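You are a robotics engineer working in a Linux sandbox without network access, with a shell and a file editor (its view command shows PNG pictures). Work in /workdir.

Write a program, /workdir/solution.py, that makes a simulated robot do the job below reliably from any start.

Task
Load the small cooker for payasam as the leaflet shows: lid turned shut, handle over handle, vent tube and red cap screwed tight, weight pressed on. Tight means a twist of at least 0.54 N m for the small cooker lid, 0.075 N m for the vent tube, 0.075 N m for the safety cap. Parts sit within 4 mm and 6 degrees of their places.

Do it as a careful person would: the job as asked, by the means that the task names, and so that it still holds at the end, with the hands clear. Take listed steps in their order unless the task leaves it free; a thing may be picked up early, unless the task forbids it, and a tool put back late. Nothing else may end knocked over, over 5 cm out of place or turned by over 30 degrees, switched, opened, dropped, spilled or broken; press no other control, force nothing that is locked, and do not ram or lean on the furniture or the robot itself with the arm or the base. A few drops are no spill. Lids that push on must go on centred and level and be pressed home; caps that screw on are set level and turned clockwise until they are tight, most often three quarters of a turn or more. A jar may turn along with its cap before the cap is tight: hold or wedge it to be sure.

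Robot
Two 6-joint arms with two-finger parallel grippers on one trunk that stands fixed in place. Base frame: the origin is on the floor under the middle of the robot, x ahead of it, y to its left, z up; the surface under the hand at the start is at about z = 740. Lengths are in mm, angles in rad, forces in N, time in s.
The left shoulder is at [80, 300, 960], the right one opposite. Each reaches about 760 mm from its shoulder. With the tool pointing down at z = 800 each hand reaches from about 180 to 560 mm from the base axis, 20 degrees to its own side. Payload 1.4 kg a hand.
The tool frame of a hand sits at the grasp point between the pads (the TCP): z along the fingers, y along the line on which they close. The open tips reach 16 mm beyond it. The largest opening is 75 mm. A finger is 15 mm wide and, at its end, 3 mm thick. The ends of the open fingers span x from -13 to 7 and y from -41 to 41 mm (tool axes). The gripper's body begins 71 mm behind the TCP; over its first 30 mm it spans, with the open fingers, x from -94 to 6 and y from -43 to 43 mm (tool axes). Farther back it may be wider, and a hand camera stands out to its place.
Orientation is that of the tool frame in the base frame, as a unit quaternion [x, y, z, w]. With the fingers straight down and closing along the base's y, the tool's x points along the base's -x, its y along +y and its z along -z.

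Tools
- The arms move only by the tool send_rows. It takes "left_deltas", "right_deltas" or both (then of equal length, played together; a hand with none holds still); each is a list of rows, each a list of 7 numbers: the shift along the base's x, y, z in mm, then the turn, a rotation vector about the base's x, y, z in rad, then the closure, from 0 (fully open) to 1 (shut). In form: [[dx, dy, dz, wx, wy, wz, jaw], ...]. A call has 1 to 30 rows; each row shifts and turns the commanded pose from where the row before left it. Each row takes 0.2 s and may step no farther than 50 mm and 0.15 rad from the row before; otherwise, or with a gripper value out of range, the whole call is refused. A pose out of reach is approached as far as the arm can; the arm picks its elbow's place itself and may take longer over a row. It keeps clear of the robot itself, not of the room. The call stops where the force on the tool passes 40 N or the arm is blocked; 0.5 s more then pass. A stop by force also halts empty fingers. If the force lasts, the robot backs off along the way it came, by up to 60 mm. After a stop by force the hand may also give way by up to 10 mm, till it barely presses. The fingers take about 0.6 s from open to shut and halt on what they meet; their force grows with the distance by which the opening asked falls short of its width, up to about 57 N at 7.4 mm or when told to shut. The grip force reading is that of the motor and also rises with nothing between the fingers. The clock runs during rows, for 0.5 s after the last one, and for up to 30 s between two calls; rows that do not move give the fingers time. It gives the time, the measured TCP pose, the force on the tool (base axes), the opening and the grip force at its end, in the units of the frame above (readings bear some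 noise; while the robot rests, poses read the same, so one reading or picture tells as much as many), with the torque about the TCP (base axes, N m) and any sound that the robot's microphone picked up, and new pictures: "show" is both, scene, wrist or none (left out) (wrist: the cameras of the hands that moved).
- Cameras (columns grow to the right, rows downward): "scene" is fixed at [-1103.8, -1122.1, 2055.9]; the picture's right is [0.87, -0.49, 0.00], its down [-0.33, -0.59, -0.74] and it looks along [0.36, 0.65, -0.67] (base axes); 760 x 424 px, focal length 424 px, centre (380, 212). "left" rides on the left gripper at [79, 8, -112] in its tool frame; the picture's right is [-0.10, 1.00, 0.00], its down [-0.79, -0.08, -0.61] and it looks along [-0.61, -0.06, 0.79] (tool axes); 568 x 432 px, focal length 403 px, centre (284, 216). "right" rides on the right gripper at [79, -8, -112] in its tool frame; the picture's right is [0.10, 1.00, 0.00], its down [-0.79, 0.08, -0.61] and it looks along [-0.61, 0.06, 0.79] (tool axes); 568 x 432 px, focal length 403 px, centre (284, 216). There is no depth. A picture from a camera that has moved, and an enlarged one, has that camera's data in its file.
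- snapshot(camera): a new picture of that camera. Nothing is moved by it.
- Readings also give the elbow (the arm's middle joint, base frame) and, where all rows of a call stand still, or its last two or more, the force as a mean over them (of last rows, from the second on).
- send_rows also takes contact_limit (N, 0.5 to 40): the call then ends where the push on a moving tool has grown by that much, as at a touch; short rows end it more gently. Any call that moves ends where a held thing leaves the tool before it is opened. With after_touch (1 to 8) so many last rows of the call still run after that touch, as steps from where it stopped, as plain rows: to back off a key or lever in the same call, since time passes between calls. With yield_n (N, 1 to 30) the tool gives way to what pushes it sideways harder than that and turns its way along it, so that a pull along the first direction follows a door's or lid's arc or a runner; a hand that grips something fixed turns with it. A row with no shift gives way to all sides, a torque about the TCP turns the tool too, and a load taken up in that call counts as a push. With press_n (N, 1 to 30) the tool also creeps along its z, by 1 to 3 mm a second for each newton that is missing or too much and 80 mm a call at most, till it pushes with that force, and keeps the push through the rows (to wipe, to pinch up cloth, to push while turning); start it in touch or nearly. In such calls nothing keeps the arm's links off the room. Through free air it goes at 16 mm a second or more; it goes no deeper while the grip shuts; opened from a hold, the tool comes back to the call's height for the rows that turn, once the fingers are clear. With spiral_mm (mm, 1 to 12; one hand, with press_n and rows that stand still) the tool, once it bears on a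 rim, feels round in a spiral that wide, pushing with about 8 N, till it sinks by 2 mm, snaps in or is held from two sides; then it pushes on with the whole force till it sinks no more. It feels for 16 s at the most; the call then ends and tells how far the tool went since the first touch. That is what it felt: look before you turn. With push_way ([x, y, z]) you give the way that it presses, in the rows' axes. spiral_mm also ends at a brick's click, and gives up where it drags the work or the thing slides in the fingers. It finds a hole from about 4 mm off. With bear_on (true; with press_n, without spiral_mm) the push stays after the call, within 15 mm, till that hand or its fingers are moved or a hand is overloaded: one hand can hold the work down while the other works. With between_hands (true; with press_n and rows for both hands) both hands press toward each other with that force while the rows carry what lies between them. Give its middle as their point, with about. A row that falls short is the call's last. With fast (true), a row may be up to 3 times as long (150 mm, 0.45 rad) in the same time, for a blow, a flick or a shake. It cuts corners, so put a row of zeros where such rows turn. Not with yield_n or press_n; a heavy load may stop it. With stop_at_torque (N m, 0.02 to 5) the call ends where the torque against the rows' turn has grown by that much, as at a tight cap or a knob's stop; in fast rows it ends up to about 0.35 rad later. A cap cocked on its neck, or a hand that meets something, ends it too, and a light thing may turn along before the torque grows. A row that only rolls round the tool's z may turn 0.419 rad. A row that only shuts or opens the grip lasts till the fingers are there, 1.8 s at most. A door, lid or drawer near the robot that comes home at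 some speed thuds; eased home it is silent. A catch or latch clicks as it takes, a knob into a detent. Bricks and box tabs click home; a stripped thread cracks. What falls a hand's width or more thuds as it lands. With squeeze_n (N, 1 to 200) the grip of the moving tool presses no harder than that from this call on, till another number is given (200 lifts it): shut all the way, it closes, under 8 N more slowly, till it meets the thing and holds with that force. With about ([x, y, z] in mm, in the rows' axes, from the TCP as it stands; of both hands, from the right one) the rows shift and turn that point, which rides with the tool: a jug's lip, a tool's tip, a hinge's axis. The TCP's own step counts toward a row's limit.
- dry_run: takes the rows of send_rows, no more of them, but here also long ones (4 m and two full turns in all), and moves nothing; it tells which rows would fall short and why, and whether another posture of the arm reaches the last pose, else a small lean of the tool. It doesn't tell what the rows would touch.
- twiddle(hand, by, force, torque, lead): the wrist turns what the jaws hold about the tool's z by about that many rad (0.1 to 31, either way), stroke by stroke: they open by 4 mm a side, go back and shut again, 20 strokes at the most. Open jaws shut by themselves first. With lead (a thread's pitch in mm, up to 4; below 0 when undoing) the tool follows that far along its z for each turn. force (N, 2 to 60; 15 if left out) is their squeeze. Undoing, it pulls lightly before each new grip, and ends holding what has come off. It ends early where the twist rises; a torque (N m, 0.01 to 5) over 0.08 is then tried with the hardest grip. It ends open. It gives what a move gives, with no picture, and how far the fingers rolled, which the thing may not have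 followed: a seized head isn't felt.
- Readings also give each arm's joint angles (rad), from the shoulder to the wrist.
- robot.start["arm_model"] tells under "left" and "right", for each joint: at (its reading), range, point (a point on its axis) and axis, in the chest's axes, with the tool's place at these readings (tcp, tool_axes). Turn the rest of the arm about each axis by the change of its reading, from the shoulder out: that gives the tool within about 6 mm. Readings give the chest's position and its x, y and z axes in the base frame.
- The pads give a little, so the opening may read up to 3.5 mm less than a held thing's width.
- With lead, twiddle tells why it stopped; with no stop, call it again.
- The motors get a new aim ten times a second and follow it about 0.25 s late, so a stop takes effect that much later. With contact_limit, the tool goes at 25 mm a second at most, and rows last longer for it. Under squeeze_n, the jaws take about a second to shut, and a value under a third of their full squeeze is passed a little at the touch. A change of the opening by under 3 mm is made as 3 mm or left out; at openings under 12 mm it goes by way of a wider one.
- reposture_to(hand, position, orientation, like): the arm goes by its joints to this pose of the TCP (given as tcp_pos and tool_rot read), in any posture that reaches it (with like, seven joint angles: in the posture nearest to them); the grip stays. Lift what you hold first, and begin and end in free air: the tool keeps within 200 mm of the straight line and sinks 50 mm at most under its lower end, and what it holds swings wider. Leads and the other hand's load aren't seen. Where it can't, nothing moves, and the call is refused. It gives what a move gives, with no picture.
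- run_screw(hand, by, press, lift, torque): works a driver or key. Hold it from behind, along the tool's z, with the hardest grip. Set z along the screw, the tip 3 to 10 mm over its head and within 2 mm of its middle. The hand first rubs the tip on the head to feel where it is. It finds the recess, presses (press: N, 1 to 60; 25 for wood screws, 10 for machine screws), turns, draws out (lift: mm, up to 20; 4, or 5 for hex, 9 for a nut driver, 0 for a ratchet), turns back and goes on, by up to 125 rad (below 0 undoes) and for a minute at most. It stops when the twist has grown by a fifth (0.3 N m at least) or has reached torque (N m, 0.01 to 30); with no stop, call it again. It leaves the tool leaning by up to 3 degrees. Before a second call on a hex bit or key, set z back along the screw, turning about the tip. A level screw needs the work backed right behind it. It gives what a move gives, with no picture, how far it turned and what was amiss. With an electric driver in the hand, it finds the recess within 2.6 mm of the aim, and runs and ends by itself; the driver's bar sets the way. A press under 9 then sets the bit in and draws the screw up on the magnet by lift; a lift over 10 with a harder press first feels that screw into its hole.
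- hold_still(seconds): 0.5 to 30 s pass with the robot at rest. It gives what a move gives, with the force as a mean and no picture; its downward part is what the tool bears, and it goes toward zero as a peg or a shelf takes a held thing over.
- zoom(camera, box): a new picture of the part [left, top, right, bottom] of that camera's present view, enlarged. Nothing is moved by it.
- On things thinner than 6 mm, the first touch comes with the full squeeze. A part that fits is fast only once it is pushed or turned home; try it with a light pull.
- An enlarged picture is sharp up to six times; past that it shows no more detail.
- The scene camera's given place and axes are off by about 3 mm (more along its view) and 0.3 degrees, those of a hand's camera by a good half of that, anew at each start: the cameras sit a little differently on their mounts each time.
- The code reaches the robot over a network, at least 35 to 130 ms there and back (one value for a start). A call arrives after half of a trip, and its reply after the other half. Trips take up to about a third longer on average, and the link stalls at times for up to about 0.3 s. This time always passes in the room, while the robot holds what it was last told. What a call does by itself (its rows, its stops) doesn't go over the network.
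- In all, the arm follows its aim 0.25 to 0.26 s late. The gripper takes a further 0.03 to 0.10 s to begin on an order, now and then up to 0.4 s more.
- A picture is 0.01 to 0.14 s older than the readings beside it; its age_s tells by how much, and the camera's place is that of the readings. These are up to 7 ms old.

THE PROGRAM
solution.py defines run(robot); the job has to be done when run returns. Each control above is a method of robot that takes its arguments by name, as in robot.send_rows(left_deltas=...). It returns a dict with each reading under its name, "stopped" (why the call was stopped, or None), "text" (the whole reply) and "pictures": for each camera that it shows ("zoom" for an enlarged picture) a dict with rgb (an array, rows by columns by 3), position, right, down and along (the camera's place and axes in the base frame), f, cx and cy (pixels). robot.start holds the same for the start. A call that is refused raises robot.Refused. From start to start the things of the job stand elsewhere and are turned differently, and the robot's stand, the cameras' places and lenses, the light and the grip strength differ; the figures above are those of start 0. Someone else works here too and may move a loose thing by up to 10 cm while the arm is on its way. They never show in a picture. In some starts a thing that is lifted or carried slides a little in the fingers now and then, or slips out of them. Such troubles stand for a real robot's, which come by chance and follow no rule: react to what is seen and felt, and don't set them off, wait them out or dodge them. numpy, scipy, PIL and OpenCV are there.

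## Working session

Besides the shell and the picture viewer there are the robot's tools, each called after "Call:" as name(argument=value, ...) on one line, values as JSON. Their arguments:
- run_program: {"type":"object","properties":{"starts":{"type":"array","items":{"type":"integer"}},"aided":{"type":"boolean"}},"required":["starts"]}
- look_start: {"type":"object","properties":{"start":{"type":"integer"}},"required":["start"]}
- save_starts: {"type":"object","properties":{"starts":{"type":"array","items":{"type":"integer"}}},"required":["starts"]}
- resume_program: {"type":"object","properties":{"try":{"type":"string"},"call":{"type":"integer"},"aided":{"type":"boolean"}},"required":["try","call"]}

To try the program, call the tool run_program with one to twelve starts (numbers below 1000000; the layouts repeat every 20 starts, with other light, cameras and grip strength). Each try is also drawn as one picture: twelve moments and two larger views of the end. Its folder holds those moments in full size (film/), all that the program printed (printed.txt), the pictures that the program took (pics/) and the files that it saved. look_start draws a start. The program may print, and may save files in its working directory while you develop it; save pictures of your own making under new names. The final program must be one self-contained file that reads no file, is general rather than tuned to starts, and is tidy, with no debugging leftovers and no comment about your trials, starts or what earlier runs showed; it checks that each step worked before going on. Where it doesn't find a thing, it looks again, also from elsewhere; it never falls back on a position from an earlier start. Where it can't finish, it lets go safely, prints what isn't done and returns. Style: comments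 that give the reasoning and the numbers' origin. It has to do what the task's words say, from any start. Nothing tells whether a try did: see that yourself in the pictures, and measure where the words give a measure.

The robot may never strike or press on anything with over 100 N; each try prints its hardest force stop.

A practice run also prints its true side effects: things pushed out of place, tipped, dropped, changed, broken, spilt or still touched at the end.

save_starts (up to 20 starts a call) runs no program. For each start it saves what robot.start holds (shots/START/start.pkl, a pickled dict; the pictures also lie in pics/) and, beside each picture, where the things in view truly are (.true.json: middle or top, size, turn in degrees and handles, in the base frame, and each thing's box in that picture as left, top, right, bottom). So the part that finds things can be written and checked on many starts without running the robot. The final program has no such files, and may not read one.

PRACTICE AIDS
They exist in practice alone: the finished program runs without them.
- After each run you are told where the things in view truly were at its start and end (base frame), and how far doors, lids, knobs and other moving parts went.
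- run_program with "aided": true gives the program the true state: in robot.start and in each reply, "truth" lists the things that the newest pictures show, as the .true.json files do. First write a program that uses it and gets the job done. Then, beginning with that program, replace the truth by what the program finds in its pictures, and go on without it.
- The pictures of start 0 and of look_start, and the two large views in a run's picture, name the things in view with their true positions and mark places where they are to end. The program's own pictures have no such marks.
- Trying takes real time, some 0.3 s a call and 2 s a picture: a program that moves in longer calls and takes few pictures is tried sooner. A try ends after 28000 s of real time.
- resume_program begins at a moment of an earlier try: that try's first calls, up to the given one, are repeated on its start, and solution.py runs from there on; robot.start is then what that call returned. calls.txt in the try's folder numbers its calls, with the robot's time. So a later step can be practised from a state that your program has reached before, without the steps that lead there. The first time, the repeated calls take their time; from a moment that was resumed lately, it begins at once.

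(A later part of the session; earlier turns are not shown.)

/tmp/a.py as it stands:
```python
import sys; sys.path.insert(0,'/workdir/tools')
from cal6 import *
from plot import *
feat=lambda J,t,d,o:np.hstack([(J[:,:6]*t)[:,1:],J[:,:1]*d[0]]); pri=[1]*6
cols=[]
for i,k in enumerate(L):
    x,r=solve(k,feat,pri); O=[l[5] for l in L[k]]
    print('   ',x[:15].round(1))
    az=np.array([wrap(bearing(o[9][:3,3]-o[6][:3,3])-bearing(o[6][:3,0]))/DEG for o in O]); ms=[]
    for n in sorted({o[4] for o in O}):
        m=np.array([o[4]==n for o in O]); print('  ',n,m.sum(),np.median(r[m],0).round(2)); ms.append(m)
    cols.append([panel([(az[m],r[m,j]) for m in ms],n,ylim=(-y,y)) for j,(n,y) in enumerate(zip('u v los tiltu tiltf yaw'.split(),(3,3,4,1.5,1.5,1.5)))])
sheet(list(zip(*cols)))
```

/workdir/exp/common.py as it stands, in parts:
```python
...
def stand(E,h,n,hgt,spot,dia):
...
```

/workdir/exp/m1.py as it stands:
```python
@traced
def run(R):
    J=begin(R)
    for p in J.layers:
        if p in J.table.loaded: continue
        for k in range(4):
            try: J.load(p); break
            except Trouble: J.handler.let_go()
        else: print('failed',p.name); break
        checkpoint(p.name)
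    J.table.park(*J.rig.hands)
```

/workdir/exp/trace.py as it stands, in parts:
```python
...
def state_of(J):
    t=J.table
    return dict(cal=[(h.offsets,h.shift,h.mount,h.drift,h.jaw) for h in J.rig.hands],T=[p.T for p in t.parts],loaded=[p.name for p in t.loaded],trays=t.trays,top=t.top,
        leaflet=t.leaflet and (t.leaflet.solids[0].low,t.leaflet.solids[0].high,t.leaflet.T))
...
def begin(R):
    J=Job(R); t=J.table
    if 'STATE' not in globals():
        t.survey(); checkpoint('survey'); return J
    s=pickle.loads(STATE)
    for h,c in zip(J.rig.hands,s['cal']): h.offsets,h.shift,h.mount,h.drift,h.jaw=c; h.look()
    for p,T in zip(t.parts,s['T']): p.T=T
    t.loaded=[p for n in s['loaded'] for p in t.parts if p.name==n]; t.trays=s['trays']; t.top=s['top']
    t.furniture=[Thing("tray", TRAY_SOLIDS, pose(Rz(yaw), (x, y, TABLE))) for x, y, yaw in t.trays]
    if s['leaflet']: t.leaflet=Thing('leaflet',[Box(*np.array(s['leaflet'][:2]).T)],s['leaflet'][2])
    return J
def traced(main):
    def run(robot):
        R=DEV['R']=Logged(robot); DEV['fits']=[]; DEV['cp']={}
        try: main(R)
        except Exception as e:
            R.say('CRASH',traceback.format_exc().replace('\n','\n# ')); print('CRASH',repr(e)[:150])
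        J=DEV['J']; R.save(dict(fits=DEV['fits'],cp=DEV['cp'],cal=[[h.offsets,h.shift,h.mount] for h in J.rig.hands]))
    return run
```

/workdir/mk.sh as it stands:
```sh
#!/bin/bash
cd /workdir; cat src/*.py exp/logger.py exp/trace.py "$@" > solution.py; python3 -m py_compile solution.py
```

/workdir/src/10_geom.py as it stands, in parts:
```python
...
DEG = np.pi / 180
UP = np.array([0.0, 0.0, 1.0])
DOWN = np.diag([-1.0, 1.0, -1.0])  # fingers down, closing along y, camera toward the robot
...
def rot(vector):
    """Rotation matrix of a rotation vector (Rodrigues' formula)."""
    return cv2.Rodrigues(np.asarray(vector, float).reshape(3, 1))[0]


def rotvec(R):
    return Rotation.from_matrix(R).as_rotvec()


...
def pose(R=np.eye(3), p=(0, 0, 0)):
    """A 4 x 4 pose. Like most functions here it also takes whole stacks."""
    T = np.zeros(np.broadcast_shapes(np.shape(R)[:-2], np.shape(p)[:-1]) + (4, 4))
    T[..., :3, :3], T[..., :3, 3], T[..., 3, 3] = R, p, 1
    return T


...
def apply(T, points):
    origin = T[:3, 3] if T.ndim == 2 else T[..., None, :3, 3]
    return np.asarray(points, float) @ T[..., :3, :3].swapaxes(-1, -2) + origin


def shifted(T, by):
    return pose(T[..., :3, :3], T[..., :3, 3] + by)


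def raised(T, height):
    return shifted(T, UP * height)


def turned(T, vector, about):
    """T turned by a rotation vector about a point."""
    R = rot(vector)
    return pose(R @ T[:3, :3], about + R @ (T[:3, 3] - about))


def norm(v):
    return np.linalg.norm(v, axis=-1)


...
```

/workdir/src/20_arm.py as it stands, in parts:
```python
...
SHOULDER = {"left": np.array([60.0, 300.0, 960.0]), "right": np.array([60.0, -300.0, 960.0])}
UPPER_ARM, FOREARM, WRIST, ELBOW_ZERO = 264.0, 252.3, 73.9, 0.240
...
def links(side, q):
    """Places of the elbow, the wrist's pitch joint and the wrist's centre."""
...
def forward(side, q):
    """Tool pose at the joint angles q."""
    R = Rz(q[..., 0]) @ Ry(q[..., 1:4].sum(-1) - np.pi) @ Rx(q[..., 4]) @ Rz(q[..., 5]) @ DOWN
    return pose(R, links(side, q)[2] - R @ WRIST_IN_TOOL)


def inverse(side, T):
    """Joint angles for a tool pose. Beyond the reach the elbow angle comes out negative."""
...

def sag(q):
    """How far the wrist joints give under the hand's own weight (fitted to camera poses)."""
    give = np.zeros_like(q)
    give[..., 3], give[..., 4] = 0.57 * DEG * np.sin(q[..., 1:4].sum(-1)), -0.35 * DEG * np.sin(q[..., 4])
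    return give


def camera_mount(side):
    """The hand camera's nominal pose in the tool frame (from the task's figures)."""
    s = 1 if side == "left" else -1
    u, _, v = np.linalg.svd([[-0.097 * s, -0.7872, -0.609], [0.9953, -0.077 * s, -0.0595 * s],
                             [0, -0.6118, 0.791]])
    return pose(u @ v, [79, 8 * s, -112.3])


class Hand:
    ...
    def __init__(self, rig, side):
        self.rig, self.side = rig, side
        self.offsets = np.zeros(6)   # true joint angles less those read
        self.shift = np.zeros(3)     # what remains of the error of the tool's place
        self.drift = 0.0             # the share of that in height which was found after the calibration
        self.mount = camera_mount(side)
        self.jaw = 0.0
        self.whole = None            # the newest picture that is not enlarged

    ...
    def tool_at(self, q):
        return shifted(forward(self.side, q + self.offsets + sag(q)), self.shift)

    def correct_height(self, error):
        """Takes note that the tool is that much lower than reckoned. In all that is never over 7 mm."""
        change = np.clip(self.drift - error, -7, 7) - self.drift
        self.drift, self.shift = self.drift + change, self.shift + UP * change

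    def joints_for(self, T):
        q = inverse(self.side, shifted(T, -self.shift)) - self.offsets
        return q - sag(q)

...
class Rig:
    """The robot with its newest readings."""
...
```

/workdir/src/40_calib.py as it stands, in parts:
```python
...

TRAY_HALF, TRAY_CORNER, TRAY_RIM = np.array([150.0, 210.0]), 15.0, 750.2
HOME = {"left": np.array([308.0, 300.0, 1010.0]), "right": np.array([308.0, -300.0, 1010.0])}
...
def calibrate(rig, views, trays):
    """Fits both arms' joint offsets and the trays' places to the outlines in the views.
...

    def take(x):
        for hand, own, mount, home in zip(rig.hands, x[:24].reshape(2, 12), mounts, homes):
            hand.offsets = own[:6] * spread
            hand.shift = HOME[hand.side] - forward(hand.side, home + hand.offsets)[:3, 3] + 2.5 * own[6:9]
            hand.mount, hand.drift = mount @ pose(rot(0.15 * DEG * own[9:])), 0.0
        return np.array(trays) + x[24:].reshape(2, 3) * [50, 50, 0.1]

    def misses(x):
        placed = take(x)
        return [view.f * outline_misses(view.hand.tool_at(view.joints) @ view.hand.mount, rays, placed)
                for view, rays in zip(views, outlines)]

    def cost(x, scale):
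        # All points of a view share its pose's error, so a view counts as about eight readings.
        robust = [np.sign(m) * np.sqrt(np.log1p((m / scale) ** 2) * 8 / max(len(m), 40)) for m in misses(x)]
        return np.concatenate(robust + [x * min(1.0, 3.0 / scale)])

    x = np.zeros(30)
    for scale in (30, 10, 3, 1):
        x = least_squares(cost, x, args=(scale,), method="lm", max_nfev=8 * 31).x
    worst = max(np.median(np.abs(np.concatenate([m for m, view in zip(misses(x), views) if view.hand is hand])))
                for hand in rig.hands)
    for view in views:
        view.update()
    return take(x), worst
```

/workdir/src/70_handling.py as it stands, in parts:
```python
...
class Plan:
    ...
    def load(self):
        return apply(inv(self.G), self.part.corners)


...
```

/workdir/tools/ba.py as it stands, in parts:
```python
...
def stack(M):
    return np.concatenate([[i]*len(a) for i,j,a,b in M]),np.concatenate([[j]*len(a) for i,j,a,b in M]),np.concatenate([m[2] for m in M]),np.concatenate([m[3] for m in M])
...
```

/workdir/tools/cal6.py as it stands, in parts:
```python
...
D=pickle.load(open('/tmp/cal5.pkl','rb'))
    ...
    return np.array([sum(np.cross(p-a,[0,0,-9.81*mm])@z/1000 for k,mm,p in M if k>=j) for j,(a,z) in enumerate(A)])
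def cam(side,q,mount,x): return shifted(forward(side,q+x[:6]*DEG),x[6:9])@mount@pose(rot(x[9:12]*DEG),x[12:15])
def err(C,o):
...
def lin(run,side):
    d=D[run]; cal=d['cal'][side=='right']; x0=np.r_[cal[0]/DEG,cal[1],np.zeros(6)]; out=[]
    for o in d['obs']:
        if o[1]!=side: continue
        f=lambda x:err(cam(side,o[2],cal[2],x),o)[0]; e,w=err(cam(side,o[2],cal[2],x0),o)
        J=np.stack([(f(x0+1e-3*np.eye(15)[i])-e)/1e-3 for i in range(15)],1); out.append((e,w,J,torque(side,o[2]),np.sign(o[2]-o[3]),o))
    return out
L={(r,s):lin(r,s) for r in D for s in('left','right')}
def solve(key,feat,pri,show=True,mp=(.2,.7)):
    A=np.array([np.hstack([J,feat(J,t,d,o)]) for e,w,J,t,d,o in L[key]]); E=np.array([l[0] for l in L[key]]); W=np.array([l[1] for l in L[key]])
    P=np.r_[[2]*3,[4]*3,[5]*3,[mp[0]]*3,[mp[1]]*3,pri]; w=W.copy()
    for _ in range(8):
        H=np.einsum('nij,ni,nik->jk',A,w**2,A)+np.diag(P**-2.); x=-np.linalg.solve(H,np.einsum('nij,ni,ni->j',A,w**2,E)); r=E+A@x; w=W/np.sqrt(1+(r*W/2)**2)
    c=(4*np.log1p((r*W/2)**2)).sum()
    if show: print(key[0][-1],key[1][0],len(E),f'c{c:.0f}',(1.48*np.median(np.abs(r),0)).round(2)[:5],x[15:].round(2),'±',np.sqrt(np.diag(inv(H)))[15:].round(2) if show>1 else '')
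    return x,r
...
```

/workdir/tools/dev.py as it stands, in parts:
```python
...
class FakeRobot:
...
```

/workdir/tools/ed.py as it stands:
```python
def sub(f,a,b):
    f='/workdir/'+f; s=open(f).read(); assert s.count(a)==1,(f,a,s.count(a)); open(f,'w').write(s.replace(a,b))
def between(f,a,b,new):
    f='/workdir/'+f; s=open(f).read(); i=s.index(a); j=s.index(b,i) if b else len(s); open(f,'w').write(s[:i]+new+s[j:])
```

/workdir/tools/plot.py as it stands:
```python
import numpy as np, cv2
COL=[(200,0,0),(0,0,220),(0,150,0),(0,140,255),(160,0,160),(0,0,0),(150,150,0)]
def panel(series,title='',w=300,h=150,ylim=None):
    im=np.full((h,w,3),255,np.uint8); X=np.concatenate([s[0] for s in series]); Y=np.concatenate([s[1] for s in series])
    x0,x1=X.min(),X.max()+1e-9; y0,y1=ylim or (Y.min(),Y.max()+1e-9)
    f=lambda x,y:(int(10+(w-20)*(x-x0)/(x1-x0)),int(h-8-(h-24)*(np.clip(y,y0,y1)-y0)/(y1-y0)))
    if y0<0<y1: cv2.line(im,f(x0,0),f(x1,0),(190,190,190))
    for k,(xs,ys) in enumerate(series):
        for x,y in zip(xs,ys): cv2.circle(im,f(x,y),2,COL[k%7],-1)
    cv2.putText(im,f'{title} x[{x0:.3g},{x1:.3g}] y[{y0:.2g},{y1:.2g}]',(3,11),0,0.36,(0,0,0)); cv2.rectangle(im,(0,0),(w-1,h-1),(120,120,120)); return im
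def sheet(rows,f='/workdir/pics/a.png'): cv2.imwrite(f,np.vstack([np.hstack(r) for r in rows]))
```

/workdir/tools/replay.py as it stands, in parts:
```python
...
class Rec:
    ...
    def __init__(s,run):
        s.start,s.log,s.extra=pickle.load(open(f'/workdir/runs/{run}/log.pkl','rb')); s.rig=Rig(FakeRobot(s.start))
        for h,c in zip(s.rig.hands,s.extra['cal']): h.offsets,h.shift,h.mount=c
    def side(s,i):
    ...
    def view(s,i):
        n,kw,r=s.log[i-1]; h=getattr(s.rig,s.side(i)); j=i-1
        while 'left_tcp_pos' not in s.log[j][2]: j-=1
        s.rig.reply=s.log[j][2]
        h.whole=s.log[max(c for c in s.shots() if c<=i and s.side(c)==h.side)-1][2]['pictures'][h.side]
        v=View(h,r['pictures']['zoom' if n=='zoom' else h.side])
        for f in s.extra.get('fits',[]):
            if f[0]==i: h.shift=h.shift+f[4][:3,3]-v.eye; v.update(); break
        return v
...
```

View /workdir/pics/a.png

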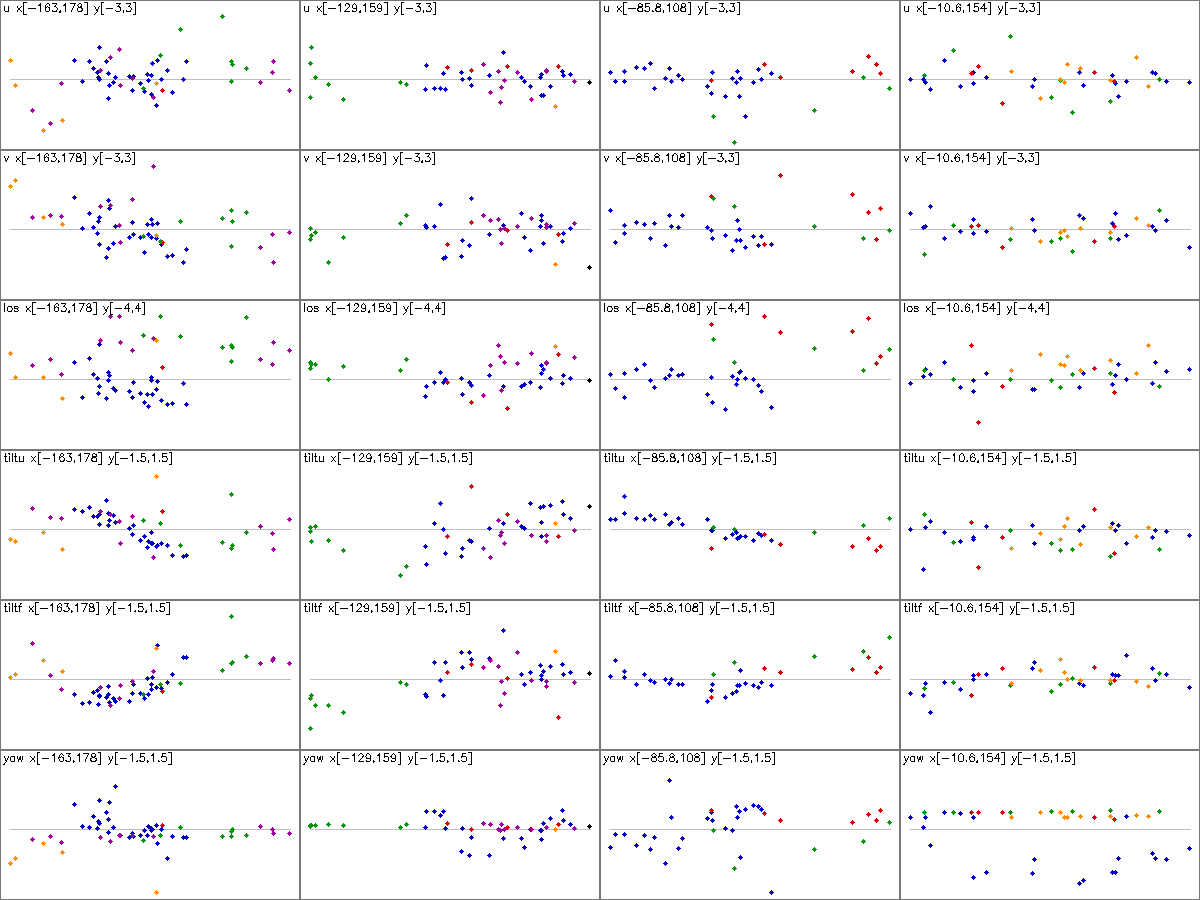

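```bash
cd /workdir && python3 - <<'E'
import sys; sys.path.insert(0,'tools')
from ed import *
sub('tools/cal6.py',"return shifted(forward(side,q+x[:6]*DEG),x[6:9])@mount","return shifted(turned(forward(side,q+x[:6]*DEG),[x[15]*DEG,x[16]*DEG,0],SHOULDER[side]),x[6:9])@mount")
sub('tools/cal6.py',"cal[1],np.zeros(6)]","cal[1],np.zeros(8)]")
sub('tools/cal6.py',"np.eye(15)[i])-e)/1e-3 for i in range(15)]","np.eye(17)[i])-e)/1e-3 for i in range(17)]")
sub('tools/cal6.py',"[mp[1]]*3,pri]","[mp[1]]*3,1,1,pri]")
E
python3 tools/cal6.py | grep -v '^tau' | cut -c1-170; python3 /tmp/a.py | grep -v '^   [a-z]'; python3 - <<'E'
import pickle
for r in('029_start0','029_start2'):
    s=pickle.load(open(f'/workdir/runs/{r}/log.pkl','rb'))[0]; print(s['chest axes'],s['chest position'],[j['axis'] for j in s['arm_model']['left']['joints']][:2] if 'joints' in s['arm_model']['left'] else str(s['arm_model']['left'])[:300])
E
```

```text
none
0 l 58 c381 [0.67 0.6  1.22 0.13 0.22] [ 0.46 -1.1 ] ± [0.06 0.06]
0 r 48 c252 [0.58 0.48 0.97 0.16 0.26] [-0.07 -1.34] ± 
2 l 39 c251 [0.98 0.58 0.79 0.13 0.14] [ 0.08 -0.97] ± 
2 r 43 c275 [0.67 0.61 0.93 0.33 0.2 ] [ 0.27 -0.34] ± 
flex
0 l 58 c337 [0.71 0.51 1.34 0.13 0.18] [ 0.27 -1.14  0.06 -0.1   0.47  0.92 -1.96] ± [0.08 0.06 0.01 0.05 0.08 0.16 0.66]
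0 r 48 c186 [0.43 0.38 1.04 0.2  0.21] [-0.2  -1.14  0.08  0.02  0.56  1.11 -0.26] ± 
2 l 39 c218 [0.79 0.44 0.51 0.11 0.11] [ 0.01 -0.95  0.07  0.23  0.16  1.06  0.25] ± 
2 r 43 c228 [0.49 0.48 1.03 0.26 0.23] [ 0.16 -0.31  0.06 -0.01  0.58  0.76  0.4 ] ± 
play
0 l 58 c350 [0.63 0.61 1.21 0.13 0.19] [ 0.35 -1.17  0.11  0.23  0.1   0.15 -0.42] ± [0.07 0.06 0.89 0.89 0.02 0.03 0.09]
0 r 48 c230 [0.55 0.5  0.96 0.17 0.26] [-0.04 -1.42  0.16  0.18  0.11  0.16 -0.16] ± 
2 l 39 c248 [0.97 0.61 0.66 0.11 0.12] [ 0.03 -1.01  0.17  0.14  0.22  0.09  0.09] ± 
2 r 43 c261 [0.63 0.38 0.91 0.27 0.23] [ 0.28 -0.45  0.01  0.13  0.1   0.1   0.12] ± 
dir
0 l 58 c323 [0.47 0.61 1.03 0.14 0.21] [ 0.46 -1.02 -0.08  0.02  0.01 -0.02 -0.07  0.12] ± [0.07 0.07 0.01 0.01 0.01 0.01 0.01 0.03]
0 r 48 c225 [0.64 0.45 0.88 0.16 0.26] [-0.06 -1.31 -0.07 -0.06 -0.04 -0.   -0.06 -0.14] ± 
2 l 39 c200 [0.6  0.51 0.48 0.12 0.15] [ 0.05 -0.99 -0.1  -0.    0.   -0.02 -0.08 -0.01] ± 
2 r 43 c242 [0.56 0.45 0.85 0.3  0.18] [ 0.24 -0.33 -0.07 -0.01 -0.02 -0.07 -0.04  0.14] ± 
gain
0 l 58 c326 [0.56 0.52 1.31 0.16 0.18] [ 0.31 -1.21  0.11  0.57  0.11 -0.38 -0.5   0.15] ± [0.07 0.07 0.07 0.13 0.1  0.12 0.1  0.03]
0 r 48 c203 [0.53 0.48 0.94 0.23 0.24] [-0.14 -1.22  0.06  0.09 -0.28 -0.78 -0.47  0.02] ± 
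2 l 39 c215 [0.71 0.54 0.69 0.12 0.09] [ 0.12 -0.96  0.17  0.29 -0.33 -0.69 -0.63 -0.06] ± 
2 r 43 c236 [0.44 0.44 0.92 0.28 0.23] [ 0.2  -0.31  0.04  0.04 -0.23 -0.67 -0.26  0.16] ± 
flex+play
0 l 58 c329 [0.58 0.54 1.21 0.14 0.17] [ 0.25 -1.13  0.06 -0.07  0.33  0.87  0.03  0.06  0.03 -0.47] ± [0.08 0.06 0.01 0.06 0.12 0.25 0.99 0.03 0.04 0.14]
0 r 48 c183 [0.34 0.43 1.03 0.18 0.22] [-0.2  -1.15  0.08  0.03  0.39  0.98 -0.03  0.06  0.03 -0.09] ± 
2 l 39 c211 [0.56 0.43 0.62 0.11 0.1 ] [ 0.04 -0.93  0.06  0.21  0.09  1.67 -0.    0.14 -0.14  0.11] ± 
2 r 43 c227 [0.49 0.48 1.02 0.26 0.24] [ 0.15 -0.31  0.06  0.    0.48  0.87  0.02  0.03 -0.02  0.16] ± 
flex+dir
0 l 58 c290 [0.56 0.48 1.2  0.14 0.17] [ 0.27 -1.1   0.05 -0.07  0.43  1.02 -1.02 -0.08  0.01  0.01 -0.   -0.05  0.13] ± [0.08 0.07 0.01 0.05 0.08 0.17 0.7  0.01 0.01 0.0
0 r 48 c170 [0.44 0.36 0.8  0.18 0.21] [-0.17 -1.15  0.06  0.03  0.54  1.13 -0.18 -0.06 -0.02 -0.    0.02 -0.02 -0.12] ± 
2 l 39 c164 [0.56 0.29 0.52 0.08 0.11] [-0.04 -1.03  0.06  0.24  0.05  1.32  0.08 -0.1  -0.02 -0.    0.01 -0.04 -0.03] ± 
2 r 43 c207 [0.44 0.42 0.87 0.27 0.2 ] [ 0.13 -0.27  0.06  0.03  0.44  0.77 -0.26 -0.07 -0.01 -0.   -0.04 -0.01  0.06] ± 
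0 l 58 c304 [0.58 0.53 1.37 0.14 0.18] [ 0.24 -1.15  0.05 -0.04  0.42  1.13 -2.14 -0.07] ± 
    [ 0.1  0.   1.5 -1.1 -0.  -0.1  1.3 -1.7 -0.2  0.2 -0.  -0.1  0.1  0.7 -1.1]
0 r 48 c181 [0.43 0.34 1.   0.18 0.17] [-0.2  -1.12  0.07  0.03  0.53  1.16 -0.44 -0.03] ± 
    [-0.4 -0.1  0.5 -0.4  0.1  0.4  0.1  4.4 -1.5  0.2  0.1  0.1 -0.1  1.4 -0.4]
2 l 39 c170 [0.54 0.32 0.5  0.11 0.1 ] [-0.04 -1.03  0.06  0.27  0.02  1.38  0.19 -0.09] ± 
    [ 0.5  0.1 -0.6 -0.   0.1 -0.1 -0.1 -3.8 -0.9  0.3 -0.  -0.1  0.3  0.6 -1. ]
2 r 43 c213 [0.37 0.49 0.9  0.26 0.22] [ 0.17 -0.29  0.05  0.02  0.53  0.88 -0.01 -0.06] ± 
    [ 0.2 -0.7  0.5 -0.3  0.   0.1  1.7 -2.3 -1.9  0.1  0.   0.  -0.1  0.9 -0.3]
[[1.0, 0.0, 0.0], [0.0, 1.0, 0.0], [0.0, 0.0, 1.0]] [-0.0, 0.1, 960.0] {'at': [-0.00017, 0.07697, 0.0, 1.62455, 1.43728, 1.57516, -0.00401], 'range': [[-2.58309, 3.01942], [-1.53589, 2.05949], [0.0, 0.0], [0.03491, 3.05433], [-1.53589, 1.53589], [0.03491, 3.10669], [-2.05949, 2.05949]], 'point': [[60.0, 300.0, -40.9], [80.0, 300.0, 0.0], [80.0, 300.0, 0.0], [100.3, 300
[[1.0, 0.0004, 0.0], [-0.0004, 1.0, 0.0], [0.0, 0.0, 1.0]] [0.2, -0.0, 959.9] {'at': [0.80303, 0.38275, 0.0, 1.24582, 1.50919, 1.57499, 0.79901], 'range': [[-2.58309, 3.01942], [-1.53589, 2.05949], [0.0, 0.0], [0.03491, 3.05433], [-1.53589, 1.53589], [0.03491, 3.10669], [-2.05949, 2.05949]], 'point': [[60.0, 300.0, -40.9], [73.9, 285.6, 0.0], [73.9, 285.6, 0.0], [142.4, 214.7
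```

```bash
cd /workdir && cat > /tmp/a.py <<'E'
import sys; sys.path.insert(0,'/workdir/tools')
from cal6 import *
def feat(J,t,d,o):
    q=o[2]; P=q[1:4].sum(); el,pi,wr=links(o[1],q); r=norm((wr-SHOULDER[o[1]])[:2])/400
    return np.stack([J[:,1]*r,J[:,1]*np.sin(q[1]),J[:,2]*np.sin(q[1]+q[2]-ELBOW_ZERO),J[:,3]*np.sin(P),J[:,3]*np.cos(q[5]),J[:,4]*np.sin(q[4]),J[:,4]*np.sin(q[5]),J[:,0]*d[0],J[:,4]*d[4]],1)
for use in ([0,1,2,3,4,5,6,7,8],[0,3,5,6,7],[0,3,5,7],[0,3,5]):
  n=len(use); A=[];E=[];W=[]
  for i,k in enumerate(L):
    for e,w,J,t,d,o in L[k]:
        a=np.zeros((6,n+17*4)); a[:,:n]=feat(J,t,d,o)[:,use]; a[:,n+17*i:n+17*i+17]=J; A.append(a);E.append(e);W.append(w)
  A,E,W=map(np.array,(A,E,W)); P=np.r_[[1]*n,[*[2]*3,*[4]*3,*[5]*3,*[.2]*3,*[.7]*3,1,1]*4]; w=W.copy()
  for _ in range(8):
    H=np.einsum('nij,ni,nik->jk',A,w**2,A)+np.diag(P**-2.); x=-np.linalg.solve(H,np.einsum('nij,ni,ni->j',A,w**2,E)); r=E+A@x; w=W/np.sqrt(1+(r*W/2)**2)
  print(use,f'{(4*np.log1p((r*W/2)**2)).sum():.0f}',x[:n].round(2),np.sqrt(np.diag(inv(H)))[:n].round(2))
for i,(run,s) in enumerate(L):
    c=D[run]['cal'][s=='right']; y=x[n+17*i:n+17*i+17]; y[:6]+=c[0]/DEG; y[6:9]+=c[1]; q=inverse(s,pose(DOWN,HOME[s]))
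    print(y.round(1),'home err',(cam(s,q,np.eye(4),np.r_[y[:9],np.zeros(6),y[15:]])[:3,3]-HOME[s]).round(1))
E
python3 /tmp/a.py; ls runs | tr '\n' ' '; ls runs/*/log.pkl | wc -l
```

```text
[0, 1, 2, 3, 4, 5, 6, 7, 8] 873 [ 0.28  0.25  0.24  0.88  0.05 -0.71 -0.05 -0.08 -0.01] [0.33 0.21 0.18 0.07 0.06 0.06 0.08 0.01 0.01]
[0, 3, 5, 6, 7] 876 [ 0.67  0.84 -0.76  0.   -0.07] [0.06 0.06 0.05 0.02 0.01]
[0, 3, 5, 7] 876 [ 0.67  0.84 -0.76 -0.07] [0.06 0.06 0.05 0.01]
[0, 3, 5] 983 [ 0.77  0.87 -0.59] [0.06 0.06 0.05]
[ 0.1 -0.2  0.8 -1.6 -0.3 -1.  -4.  -0.9  1.4  0.1 -0.  -0.   0.1  0.2  0.1  0.1 -1.2] home err [-1.5 -0.8  3.3]
[-0.7 -0.2  0.4  0.6  2.8 -2.1  4.6 -4.7 -2.9  0.1  0.1  0.1 -0.   1.3  0.1 -0.2 -1.2] home err [-0.8  2.1  2.1]
[ 0.3 -0.6  0.6  0.2  0.   2.7  1.6 -0.3 -1.2  0.1  0.  -0.1  0.3 -0.1 -0.1  0.1 -1. ] home err [-2.6 -1.2  3.5]
[ 0.6 -0.9 -0.1  1.1 -2.2 -0.2  4.2  1.8 -2.9 -0.   0.   0.  -0.1  0.4  0.4  0.1 -0.3] home err [-1.2 -2.   3.1]
002_start1 003_start0 004_start0 005_start0 005_start9 006_start0 007_start0 008_start0 009_start0 010_start0 011_start0 012_start0 013_start0 014_start0 015_start0 016_start0 017_start0 018_start0 019_start0 020_start0 021_start0 022_start0 023_start0 024_start0 025_start0 026_start20 026_start21 026_start22 026_start23 026_start24 026_start25 026_start26 026_start27 026_start28 026_start29 027_start0 027_start1 028_start0 028_start1 028_start2 029_start0 029_start1 029_start2 33
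```

```bash
cd /workdir && python3 - <<'E'
import sys; sys.path.insert(0,'tools')
from ed import *
f='src/20_arm.py'
between(f,'def sag(q):','def camera_mount','''def sag(q):
    """How far shoulder and wrist give under the arm's own weight (fitted to camera poses)."""
    give, pitch = np.zeros_like(q), np.sin(q[..., 1:4].sum(-1))
    reach = UPPER_ARM * np.sin(q[..., 1]) + FOREARM * np.sin(q[..., 1] + q[..., 2] - ELBOW_ZERO) + WRIST * pitch
    give[..., 1], give[..., 3], give[..., 4] = 0.67 * reach / 400, 0.84 * pitch, -0.76 * np.sin(q[..., 4])
    return give * DEG


''')
sub(f,'''        self.shift = np.zeros(3)     # what remains of the error of the tool's place
        self.drift = 0.0             # the share of that in height which was found after the calibration
''','''        self.stand = np.eye(4)       # how the whole arm is tilted and shifted against its readings
        self.drift = 0.0             # the share of that in height which was found after the calibration
''')
sub(f,'return shifted(forward(self.side, q + self.offsets + sag(q)), self.shift)','return self.stand @ forward(self.side, q + self.offsets + sag(q))')
sub(f,'self.drift, self.shift = self.drift + change, self.shift + UP * change','self.drift, self.stand = self.drift + change, raised(self.stand, change)')
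sub(f,'inverse(self.side, shifted(T, -self.shift))','inverse(self.side, inv(self.stand) @ T)')
f='src/40_calib.py'
between(f,'    def take(x):','    def misses(x):','''    def take(x):
        for hand, own, mount, home in zip(rig.hands, x[:28].reshape(2, 14), mounts, homes):
            hand.offsets = own[:6] * spread
            tilt = pose(rot([*(DEG * own[6:8]), 0]))
            place = (tilt @ forward(hand.side, home + hand.offsets))[:3, 3]
            hand.stand = shifted(tilt, HOME[hand.side] - place + 2.5 * own[8:11])
            hand.mount, hand.drift = mount @ pose(rot(0.15 * DEG * own[11:])), 0.0
        return np.array(trays) + x[28:].reshape(2, 3) * [50, 50, 0.1]

''')
sub(f,'x = np.zeros(30)','x = np.zeros(34)'); sub(f,'8 * 31','8 * 35')
sub('exp/trace.py','cal=[(h.offsets,h.shift,h.mount,h.drift,h.jaw)','cal=[(h.offsets,h.stand,h.mount,h.drift,h.jaw)')
sub('exp/trace.py','h.offsets,h.shift,h.mount,h.drift,h.jaw=c','h.offsets,h.stand,h.mount,h.drift,h.jaw=c')
sub('exp/trace.py','[[h.offsets,h.shift,h.mount]','[[h.offsets,h.stand,h.mount]')
sub('tools/replay.py','h.offsets,h.shift,h.mount=c','h.offsets,h.stand,h.mount=c[0],c[1] if np.ndim(c[1])==2 else pose(p=c[1]),c[2]')
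sub('tools/replay.py','h.shift=h.shift+f[4][:3,3]-v.eye','h.stand=shifted(h.stand,f[4][:3,3]-v.eye)')
E
grep -n "\.shift\b" src/*.py tools/dev.py exp/trace.py; cat tools/dev.py | head -20
cat > tools/cal7.py <<'E'
import sys; sys.path.insert(0,'/workdir/tools')
from replay import *
D=pickle.load(open('/tmp/cal5.pkl','rb'))
class V:
    def __init__(s,h,q,rays,f): s.hand,s.joints,s.rays,s.f=h,q,rays,f
    def update(s): pass
import dev; G=dev.calibrate.__globals__; G['tray_outline']=lambda v:v.rays
def score(rig,obs):
    out=[]
    for h in rig.hands:
        E=[]
        for c,s,q,q0,n,rel,T,hh,sup,_ in obs:
            if s!=h.side or n!='cooker': continue
            S=h.tool_at(q)@h.mount@rel; E.append([*(apply(S,UP*hh)-apply(T,UP*hh)),*S[:2,2]/DEG])
        E=np.array(E); m=np.median(E,0)
        out+=[*m[:3],np.median(norm(E[:,:2]-m[:2])),np.median(abs(E[:,2]-m[2])),np.median(norm(E[:,3:5]))]
    return np.array(out)
def test(n,verbose=True):
    for run,d in D.items():
        rig=Rig(FakeRobot({}))
        for h,c in zip(rig.hands,d['cal']): h.mount=c[2]
        vs=[V(getattr(rig,s),q,rays,f) for c,s,q,q0,rays,f in d['views'][:n] if len(rays)]
        tr,miss=calibrate(rig,vs,d['trays']); s=score(rig,d['obs'])
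        print(run,n,f'{miss:.2f}',s.round(1),[(rotvec(h.stand[:3,:3])[:2]/DEG).round(1) for h in rig.hands],(tr-d['trays'])[:,:2].round(1).ravel())
if __name__=='__main__':
    print('per hand: mean xyz, xy scatter, z scatter, tilt')
    for rim in(750.2,748): G['TRAY_RIM']=rim; test(16); test(200)
E
./mk.sh exp/m1.py; python3 tools/cal7.py
```

```text
src/70_handling.py:263:        self.shift(self.plan(part, grasps, lambda hand, grasp: (pose(p=spots[hand]) @ SPIN, 0.0)))
src/70_handling.py:287:        self.shift(self.plan(part, square, upright, 30) or self.plan(part, grasps, top_toward_robot, 30))
import glob, pickle, sys, time
import numpy as np
np.set_printoptions(suppress=True,precision=2,linewidth=200)
for f in sorted(glob.glob('/workdir/src/*.py')): exec(compile(open(f).read(),f,'exec'),globals())
class FakeRobot:
    def __init__(s,st): s.start=st
def sheet(ims,cols,name,scale=1.0,flip=True):
    h,w=ims[0].shape[:2]; rows=(len(ims)+cols-1)//cols
    W=np.zeros((h*rows,w*cols,3),np.uint8)
    for i,im in enumerate(ims):
        im=np.clip(im,0,255).astype(np.uint8)
        im=cv2.resize(im,(w,h)) if im.shape[:2]!=(h,w) else im
        W[(i//cols)*h:(i//cols+1)*h,(i%cols)*w:(i%cols+1)*w]=im[::-1,::-1] if flip else im
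    if scale!=1: W=cv2.resize(W,None,fx=scale,fy=scale,interpolation=cv2.INTER_AREA)
    cv2.imwrite('/workdir/pics/'+name+'.png',W[...,::-1])
def dots(im,uv,col=(255,0,255),r=1):
    for u,v in np.reshape(uv,(-1,2)):
        if np.isfinite(u+v) and abs(u)<5000 and abs(v)<5000: cv2.circle(im,(int(round(u*16)),int(round(v*16))),int(r*16),col,-1,cv2.LINE_AA,4)
def u8(v,gain=1): return np.clip(v.rgb*gain,0,255).astype(np.uint8)
def draw(v,shape,T,im=None,col=(255,0,255),r=.8):
per hand: mean xyz, xy scatter, z scatter, tilt
029_start0 16 0.37 [ 0.1  0.8  1.7  0.8  0.3  0.3  0.4 -1.6 -0.2  0.7  0.3  0.4] [array([-0.2, -1.2]), array([-0.3, -0.8])] [ 1.1 -2.   1.2 -3.1]
029_start2 16 0.58 [ 0.4  3.  -0.5  0.9  0.2  0.4  2.7 -1.  -1.4  0.5  0.5  0.6] [array([-0. , -1.3]), array([-0.1, -0.6])] [ 2.6 -0.8  0.3 -1.5]
029_start0 200 0.69 [ 0.9  0.4 -0.1  0.7  0.3  0.1  0.5 -1.2 -0.2  0.8  0.3  0.3] [array([-0. , -1.3]), array([-0.2, -1.1])] [ 1.  -0.3  2.1 -2.1]
029_start2 200 0.85 [-0.1  2.2 -0.7  0.8  0.1  0.2  0.3  0.6 -0.4  1.   0.4  0.2] [array([-0. , -1.1]), array([ 0.1, -0.5])] [2.3 0.4 0.1 0. ]
029_start0 16 0.42 [-0.3  0.9 -0.8  0.8  0.3  0.3 -0.  -1.1 -1.   0.7  0.3  0.5] [array([-0. , -1.1]), array([-0.2, -0.6])] [ 0.3 -1.5  0.2 -2. ]
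029_start2 16 0.50 [-0.1  2.7 -2.1  0.9  0.2  0.2  2.1 -0.3 -2.2  0.7  0.4  0.4] [array([-0., -1.]), array([ 0. , -0.5])] [ 1.1 -0.8 -0.7 -0.5]
029_start0 200 0.63 [ 0.5 -0.2 -2.1  0.7  0.3  0.1  0.4 -0.6 -2.1  0.8  0.3  0.3] [array([-0.1, -1.3]), array([-0.2, -1.1])] [ 0.6 -1.1  1.4 -1.2]
029_start2 200 0.81 [-0.6  1.6 -2.4  0.8  0.2  0.1 -0.   1.  -2.1  0.9  0.3  0.2] [array([-0.1, -1. ]), array([ 0.1, -0.4])] [ 1.3 -0.2 -0.8  0.7]
```

```bash
cd /workdir && sed -i 's/15.0, 750.2/15.0, 750.0/' src/40_calib.py && cat last.sh tools/rs.py; ./last.sh 029_start1 45 16 200; python3 tools/rs.py 029_start1 56 66; echo; ./last.sh 028_start1 60 40 170
```

```text
#!/bin/bash
# last.sh RUN [from] [count] [width]
cd /workdir; grep '^#' runs/$1/log.txt | sed 's/  */ /g; s/\[ /[/g; s/ \]/]/g; s/^# //' | awk -v a=${2:-0} '$1+0>=a || $1!~/^[0-9]/' | head -${3:-80} | cut -c1-${4:-150}
import sys,pickle,numpy as np
np.set_printoptions(suppress=True,precision=1,linewidth=200)
st,log,ex=pickle.load(open(f'/workdir/runs/{sys.argv[1]}/log.pkl','rb'))
a,b=int(sys.argv[2]),int(sys.argv[3]); prev=st
for i,(n,kw,r) in enumerate(log):
    if n=='send_rows' and a<=i+1<=b:
        h='left' if 'left_deltas' in kw else 'right'; d=np.array(kw[h+'_deltas'])
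        mv=np.array(r[h+'_tcp_pos'])-prev[h+'_tcp_pos']
        print(i+1,h[0],len(d),'cmd',d[:,:3].sum(0),'got',mv,'F',np.array(r[h+'_contact_force']),'w',r[h+'_gripper_width'],kw.get('contact_limit',''),(r['stopped'] or '')[:30],f"dt{r['time']-prev['time']:.1f}")
    if 'left_tcp_pos' in r: prev=r
48 small vent tube s0.78 n180 tilt89 err [3.05 0.05 2.6]
52 small red cap s0.92 n46 tilt0 err [1.93 1.67 4.16]
52 CHECKPOINT survey
56 fit measure cooker r s0.58 n136 d[4.81 6.21 -1.85] tilt0.0 err[1.13 1.78 -1.85]
56 plan cooker right 3.00 pick[425. -175. 843.] z[-0. -0. -1.] place[277. -69. 843.] z[0. 0. -1.] w30.0
59 fit measure cooker r s0.70 n61 d[0.03 1.04 1.34] tilt0.0 err[1.16 2.82 1.34]
63 fit measure cooker r s0.69 n62 d[-0.45 -1.3 1.09] tilt0.0 err[0.71 1.52 1.09]
64 lower 3.9 [-1.5 0.6 3.5]
66 TROUBLE the fingers met something beside the cooker
CRASH Traceback (most recent call last):
File "solution.py", line 1880, in run
try: main(R)
~~~~^^^
File "solution.py", line 1887, in run
J=begin(R); t=J.table; J.draw_near(); rng=np.random.default_rng(1); checkpoint('drawn')
~~~~~~~~~~~^^
56 r 1 cmd [0. 0. 0.] got [0. 0. 0.] F [ 0.3  0.5 -0.3] w 74.9   dt0.8
57 r 1 cmd [0. 0. 0.] got [ 0.4 -1.   0.3] F [2.5 0.6 0.9] w 51.1   dt1.4
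58 r 6 cmd [  -9.2   28.7 -102.7] got [  -6.3   27.5 -101.6] F [0.  0.9 0.2] w 51.1   dt1.9
59 r 1 cmd [0. 0. 0.] got [-0.2 -0.1 -0.4] F [-0.4  0.2  0.9] w 51.1   dt0.8
60 r 4 cmd [ -2.9  -0.5 -20.4] got [ -4.7  -0.1 -20.1] F [-0.7  0.   0.6] w 51.1   dt1.6
61 r 2 cmd [ 1.8 -0.4 -0.3] got [ 1.2 -0.3 -1.4] F [-2.7 -0.7  0.1] w 51.1   dt1.1
62 r 2 cmd [ 0.6 -0.1  1.1] got [ 0.8 -0.4  0.7] F [-1.9 -0.1 -0.9] w 51.1   dt1.0
63 r 1 cmd [0. 0. 0.] got [0. 0. 0.] F [-1.1 -0.7  0. ] w 51.1   dt0.8
64 r 7 cmd [ -0.9  -0.7 -22.5] got [ -2.7   0.6 -19.2] F [-1.5  0.6  3.5] w 51.1 10  dt2.3
65 r 2 cmd [ 1.8 -1.3 -3.3] got [-1.7 -1.7 -2.8] F [-0.7  0.2  5.7] w 51.1   dt1.0
66 r 2 cmd [ 3.5  0.4 -0.5] got [ 0.2 -0.3  0.1] F [-2.   0.1  6. ] w 51.1   dt1.0

63 fit measure cooker r s0.67 n62 d[0.45 0.34 0.19] tilt0.0 err[2.8 3.58 0.19]
64 lower 4.3 [-0.6 -0.5 3.2]
66 TROUBLE the fingers met something beside the cooker
70 fit measure cooker r s0.65 n154 d[1.38 -2.58 -1.33] tilt0.0 err[4.18 1. -1.33]
70 plan cooker right 3.00 pick[401. -175. 843.] z[-0. -0. -1.] place[259. -54. 843.] z[0. 0. -1.] w30.0
73 fit measure cooker r s0.64 n63 d[-0.57 2.13 0.39] tilt0.0 err[3.61 3.13 0.39]
77 fit measure cooker r s0.59 n57 d[0.67 -1.34 1.11] tilt0.0 err[4.28 1.78 1.11]
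78 lower 3.0 [-0.6 -0.8 0.6]
81 grip 29.0 [-2.2 -0.4 -0.6]
89 fit measure cooker r s0.77 n172 d[0.54 -3.85 -1.7] tilt0.0 err[2.15 1.26 -1.7]
89 fit inspect grid r s0.18 n45 d[3.56 13.09 0.48] tilt0.4 err[-206.12 -146.64 0.48]
89 inspect grid False
93 fit measure grid r s0.71 n177 d[5. 10.66 1.11] tilt0.0 err[4.64 3.82 1.11]
93 fit measure grid r s0.45 n111 d[2.79 9.38 0.98] tilt3.6 err[2.43 2.54 0.98]
93 plan grid left 1.83 pick[588. 72. 771.] z[0.42 -0. -0.91] place[406. -112. 795.] z[0.45 -0.12 -0.88] w3
97 fit measure grid l s0.86 n126 d[-2.27 -8.06 2.08] tilt0.0 err[2.37 -4.24 2.08]
97 fit measure grid l s0.87 n129 d[-0.71 -8.36 0.97] tilt0.5 err[3.94 -4.54 0.97]
101 fit measure grid l s0.68 n103 d[-1.65 -2.32 1.61] tilt0.0 err[0.72 -6.56 1.61]
101 fit measure grid l s0.60 n90 d[-1.8 -1.77 0.64] tilt1.6 err[0.57 -6.01 0.64]
105 fit measure grid l s0.76 n107 d[-0.25 -0.62 -1.34] tilt0.0 err[0.47 -7.18 -1.34]
105 fit measure grid l s0.79 n111 d[1.21 -0.76 -2.3] tilt0.5 err[1.93 -7.32 -2.3]
106 lower 3.4 [-1.1 0.5 0.]
109 grip 2.4 [-1.7 0.5 5.6]
111 fit regard grid l s0.52 n71 d[-2.75 5.3 -4.66] tilt2.8 err[-7.22 -1.33 4.2]
114 fit regard grid l s0.65 n90 d[-0.16 -0.82 -0.72] tilt15.9 err[5.86 3.44 4.05]
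114 fit measure cooker l s0.55 n159 d[-7.44 -4.78 5.77] tilt0.0 err[-5.29 -3.52 5.77]
114 TROUBLE no free way for the left hand
116 lower 1.7 [-2.4 0.6 0.1]
120 lower 2.9 [-1.4 0.6 2.]
127 fit measure cooker r s0.77 n167 d[7.31 4.93 -1.3] tilt0.0 err[2.02 1.41 -1.3]
127 fit inspect grid r s0.18 n46 d[2.43 12.66 0.65] tilt0.5 err[-213.38 -144.93 0.65]
127 inspect grid False
131 fit measure grid r s0.80 n200 d[10.48 8.41 1.34] tilt0.0 err[4.95 3.23 1.34]
131 fit measure grid r s0.48 n120 d[7.59 6.77 1.81] tilt3.2 err[2.06 1.59 1.81]
131 plan grid left 1.83 pick[595. 70. 771.] z[0.42 -0. -0.91] place[412. -118. 795.] z[0.43 -0.19 -0.88] w3
135 fit measure grid l s0.90 n126 d[-0.61 -9.8 -2.05] tilt0.0 err[4.34 -6.57 -2.05]
135 fit measure grid l s0.91 n128 d[0.39 -10.05 -2.92] tilt0.4 err[5.34 -6.82 -2.92]
139 fit measure grid l s0.14 n21 d[0.57 6.21 -4.29] tilt0.0 err[6.91 -31.36 -4.29]
139 fit measure grid l s0.16 n25 d[-2.55 1.42 -1.42] tilt5.6 err[3.79 -36.15 -1.42]
139 TROUBLE the grid is not where it was
```

```bash
cd /workdir && cat > /tmp/a.py <<'E'
import sys; sys.path.insert(0,'/workdir/tools')
from replay import *
from plot import *
rows=[]
for run in('028_start0','028_start1','028_start2'):
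    r=Rec(run); prev=r.start; X=[]
    for n,kw,rep in r.log:
        if n=='send_rows' and not rep['stopped']:
            s='left' if 'left_deltas' in kw else 'right'; h=getattr(r.rig,s); r.rig.reply=prev; T=h.read_pose; q0=h.joints
            for d in kw[s+'_deltas']: T=pose(rot(d[3:6])@T[:3,:3],T[:3,3]+d[:3])
            r.rig.reply=rep; 
            if len(kw[s+'_deltas'])>1 and abs(h.force).max()<8 and np.abs(kw[s+'_deltas'])[:,:6].max()>0: X.append([inverse(s,T)-q0,h.joints-q0,[s=='left']*6,[len(kw[s+'_deltas'])<=2]*6])
        if 'left_tcp_pos' in rep: prev=rep
    X=np.array(X); c=X[:,0]/DEG; g=X[:,1]/DEG; L=X[:,2,0]>0; S=X[:,3,0]>0
    rows.append([panel([(np.clip(c[m,j],-2,2),(c-g)[m,j]) for m in(L&S,L&~S,~L&S,~L&~S) if m.any()],f'J{j+1}',230,200,(-1,1)) for j in range(6)])
sheet(rows)
E
python3 /tmp/a.py
```

```text
(no output)
```

View /workdir/pics/a.png

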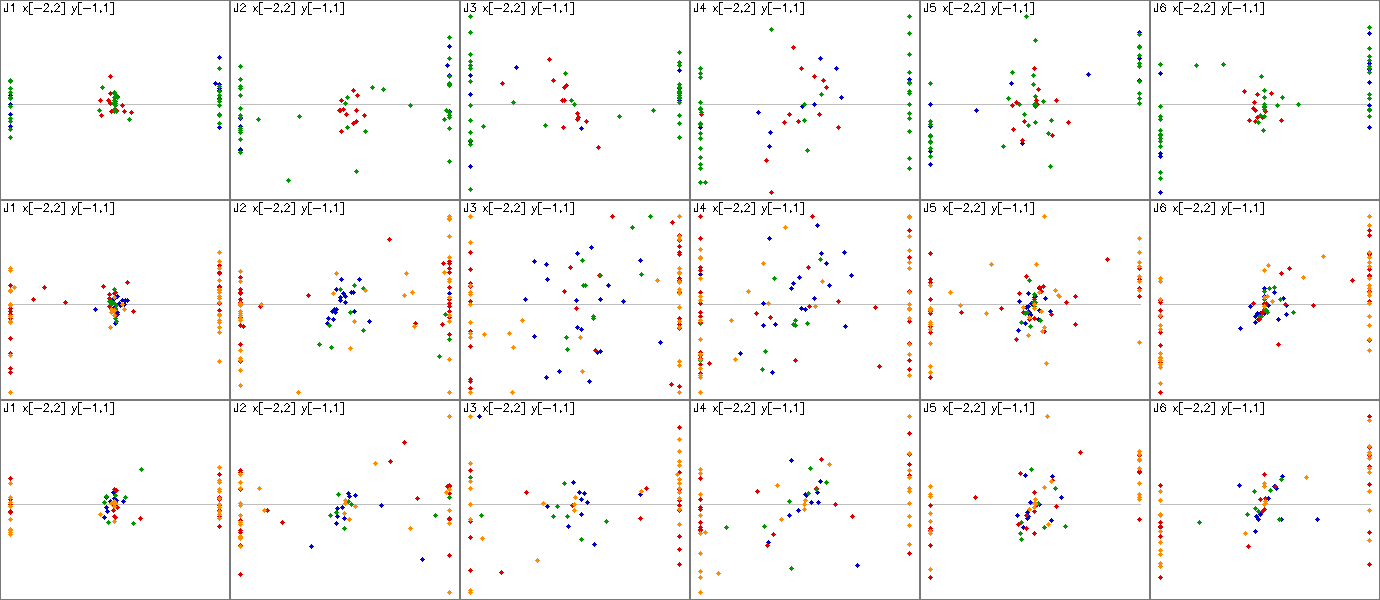

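```bash
cd /workdir && cat > /tmp/a.py <<'E'
import sys; sys.path.insert(0,'/workdir/tools')
from replay import *
from plot import *
rows=[]
for run in('028_start0','028_start1','029_start2'):
    r=Rec(run); prev=r.start; X=[]; C={h.side:h.read_pose for h in r.rig.hands}
    for i,(n,kw,rep) in enumerate(r.log):
        if n=='send_rows':
            s='left' if 'left_deltas' in kw else 'right'; h=getattr(r.rig,s); r.rig.reply=prev; T=C[s]; q0=h.joints
            for d in kw[s+'_deltas']: T=pose(rot(d[3:6])@T[:3,:3],T[:3,3]+d[:3])
            r.rig.reply=rep; C[s]=h.read_pose if rep['stopped'] else T
            if s=='right': X.append([(inverse(s,C[s])-h.joints)/DEG,np.sign(h.joints-q0),[i]*6])
        if 'left_tcp_pos' in rep: prev=rep
    X=np.array(X)
    rows.append([panel([(X[m,2,j],X[m,0,j]) for m in(X[:,1,j]>0,X[:,1,j]<=0)],f'J{j+1}',230,200) for j in range(6)])
sheet(rows)
E
python3 /tmp/a.py
```

```text
(no output)
```

View /workdir/pics/a.png

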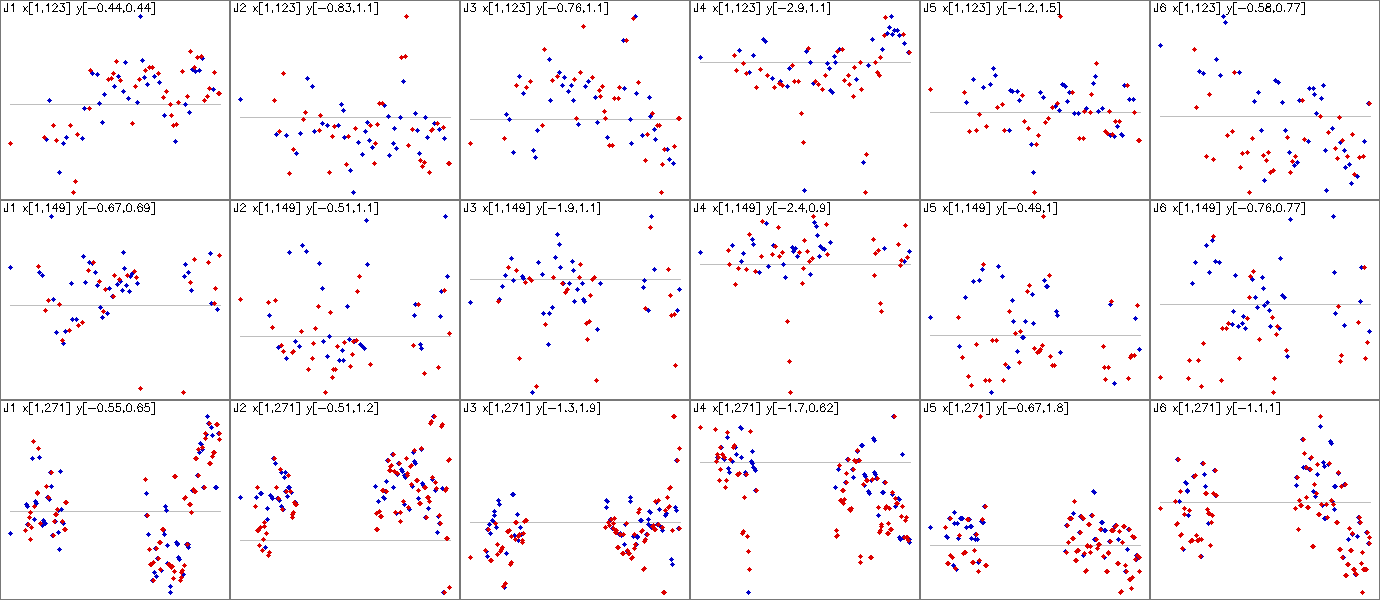

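```bash
cd /workdir && ls -t exp | head -30 | tr '\n' ' '; grep -l "125" exp/*.py | tr '\n' ' '; ls runs/025_start0 runs/022_start0 | head -30
```

```text
trace.py m2.py m1.py d1.py e15.py e14.py e13.py common.py e12.py e11.py e10.py e9.py e8.py e7.py truths.py e6.py e5.py e4.py e3.py logger.py e2.py base0.py e1.py exp/e11.py exp/e2.py runs/022_start0:
calls.txt
film
film.png
log.pkl
log.txt
pics
printed.txt
solution.py

runs/025_start0:
calls.txt
film
film.png
log.pkl
log.txt
pics
printed.txt
solution.py
```

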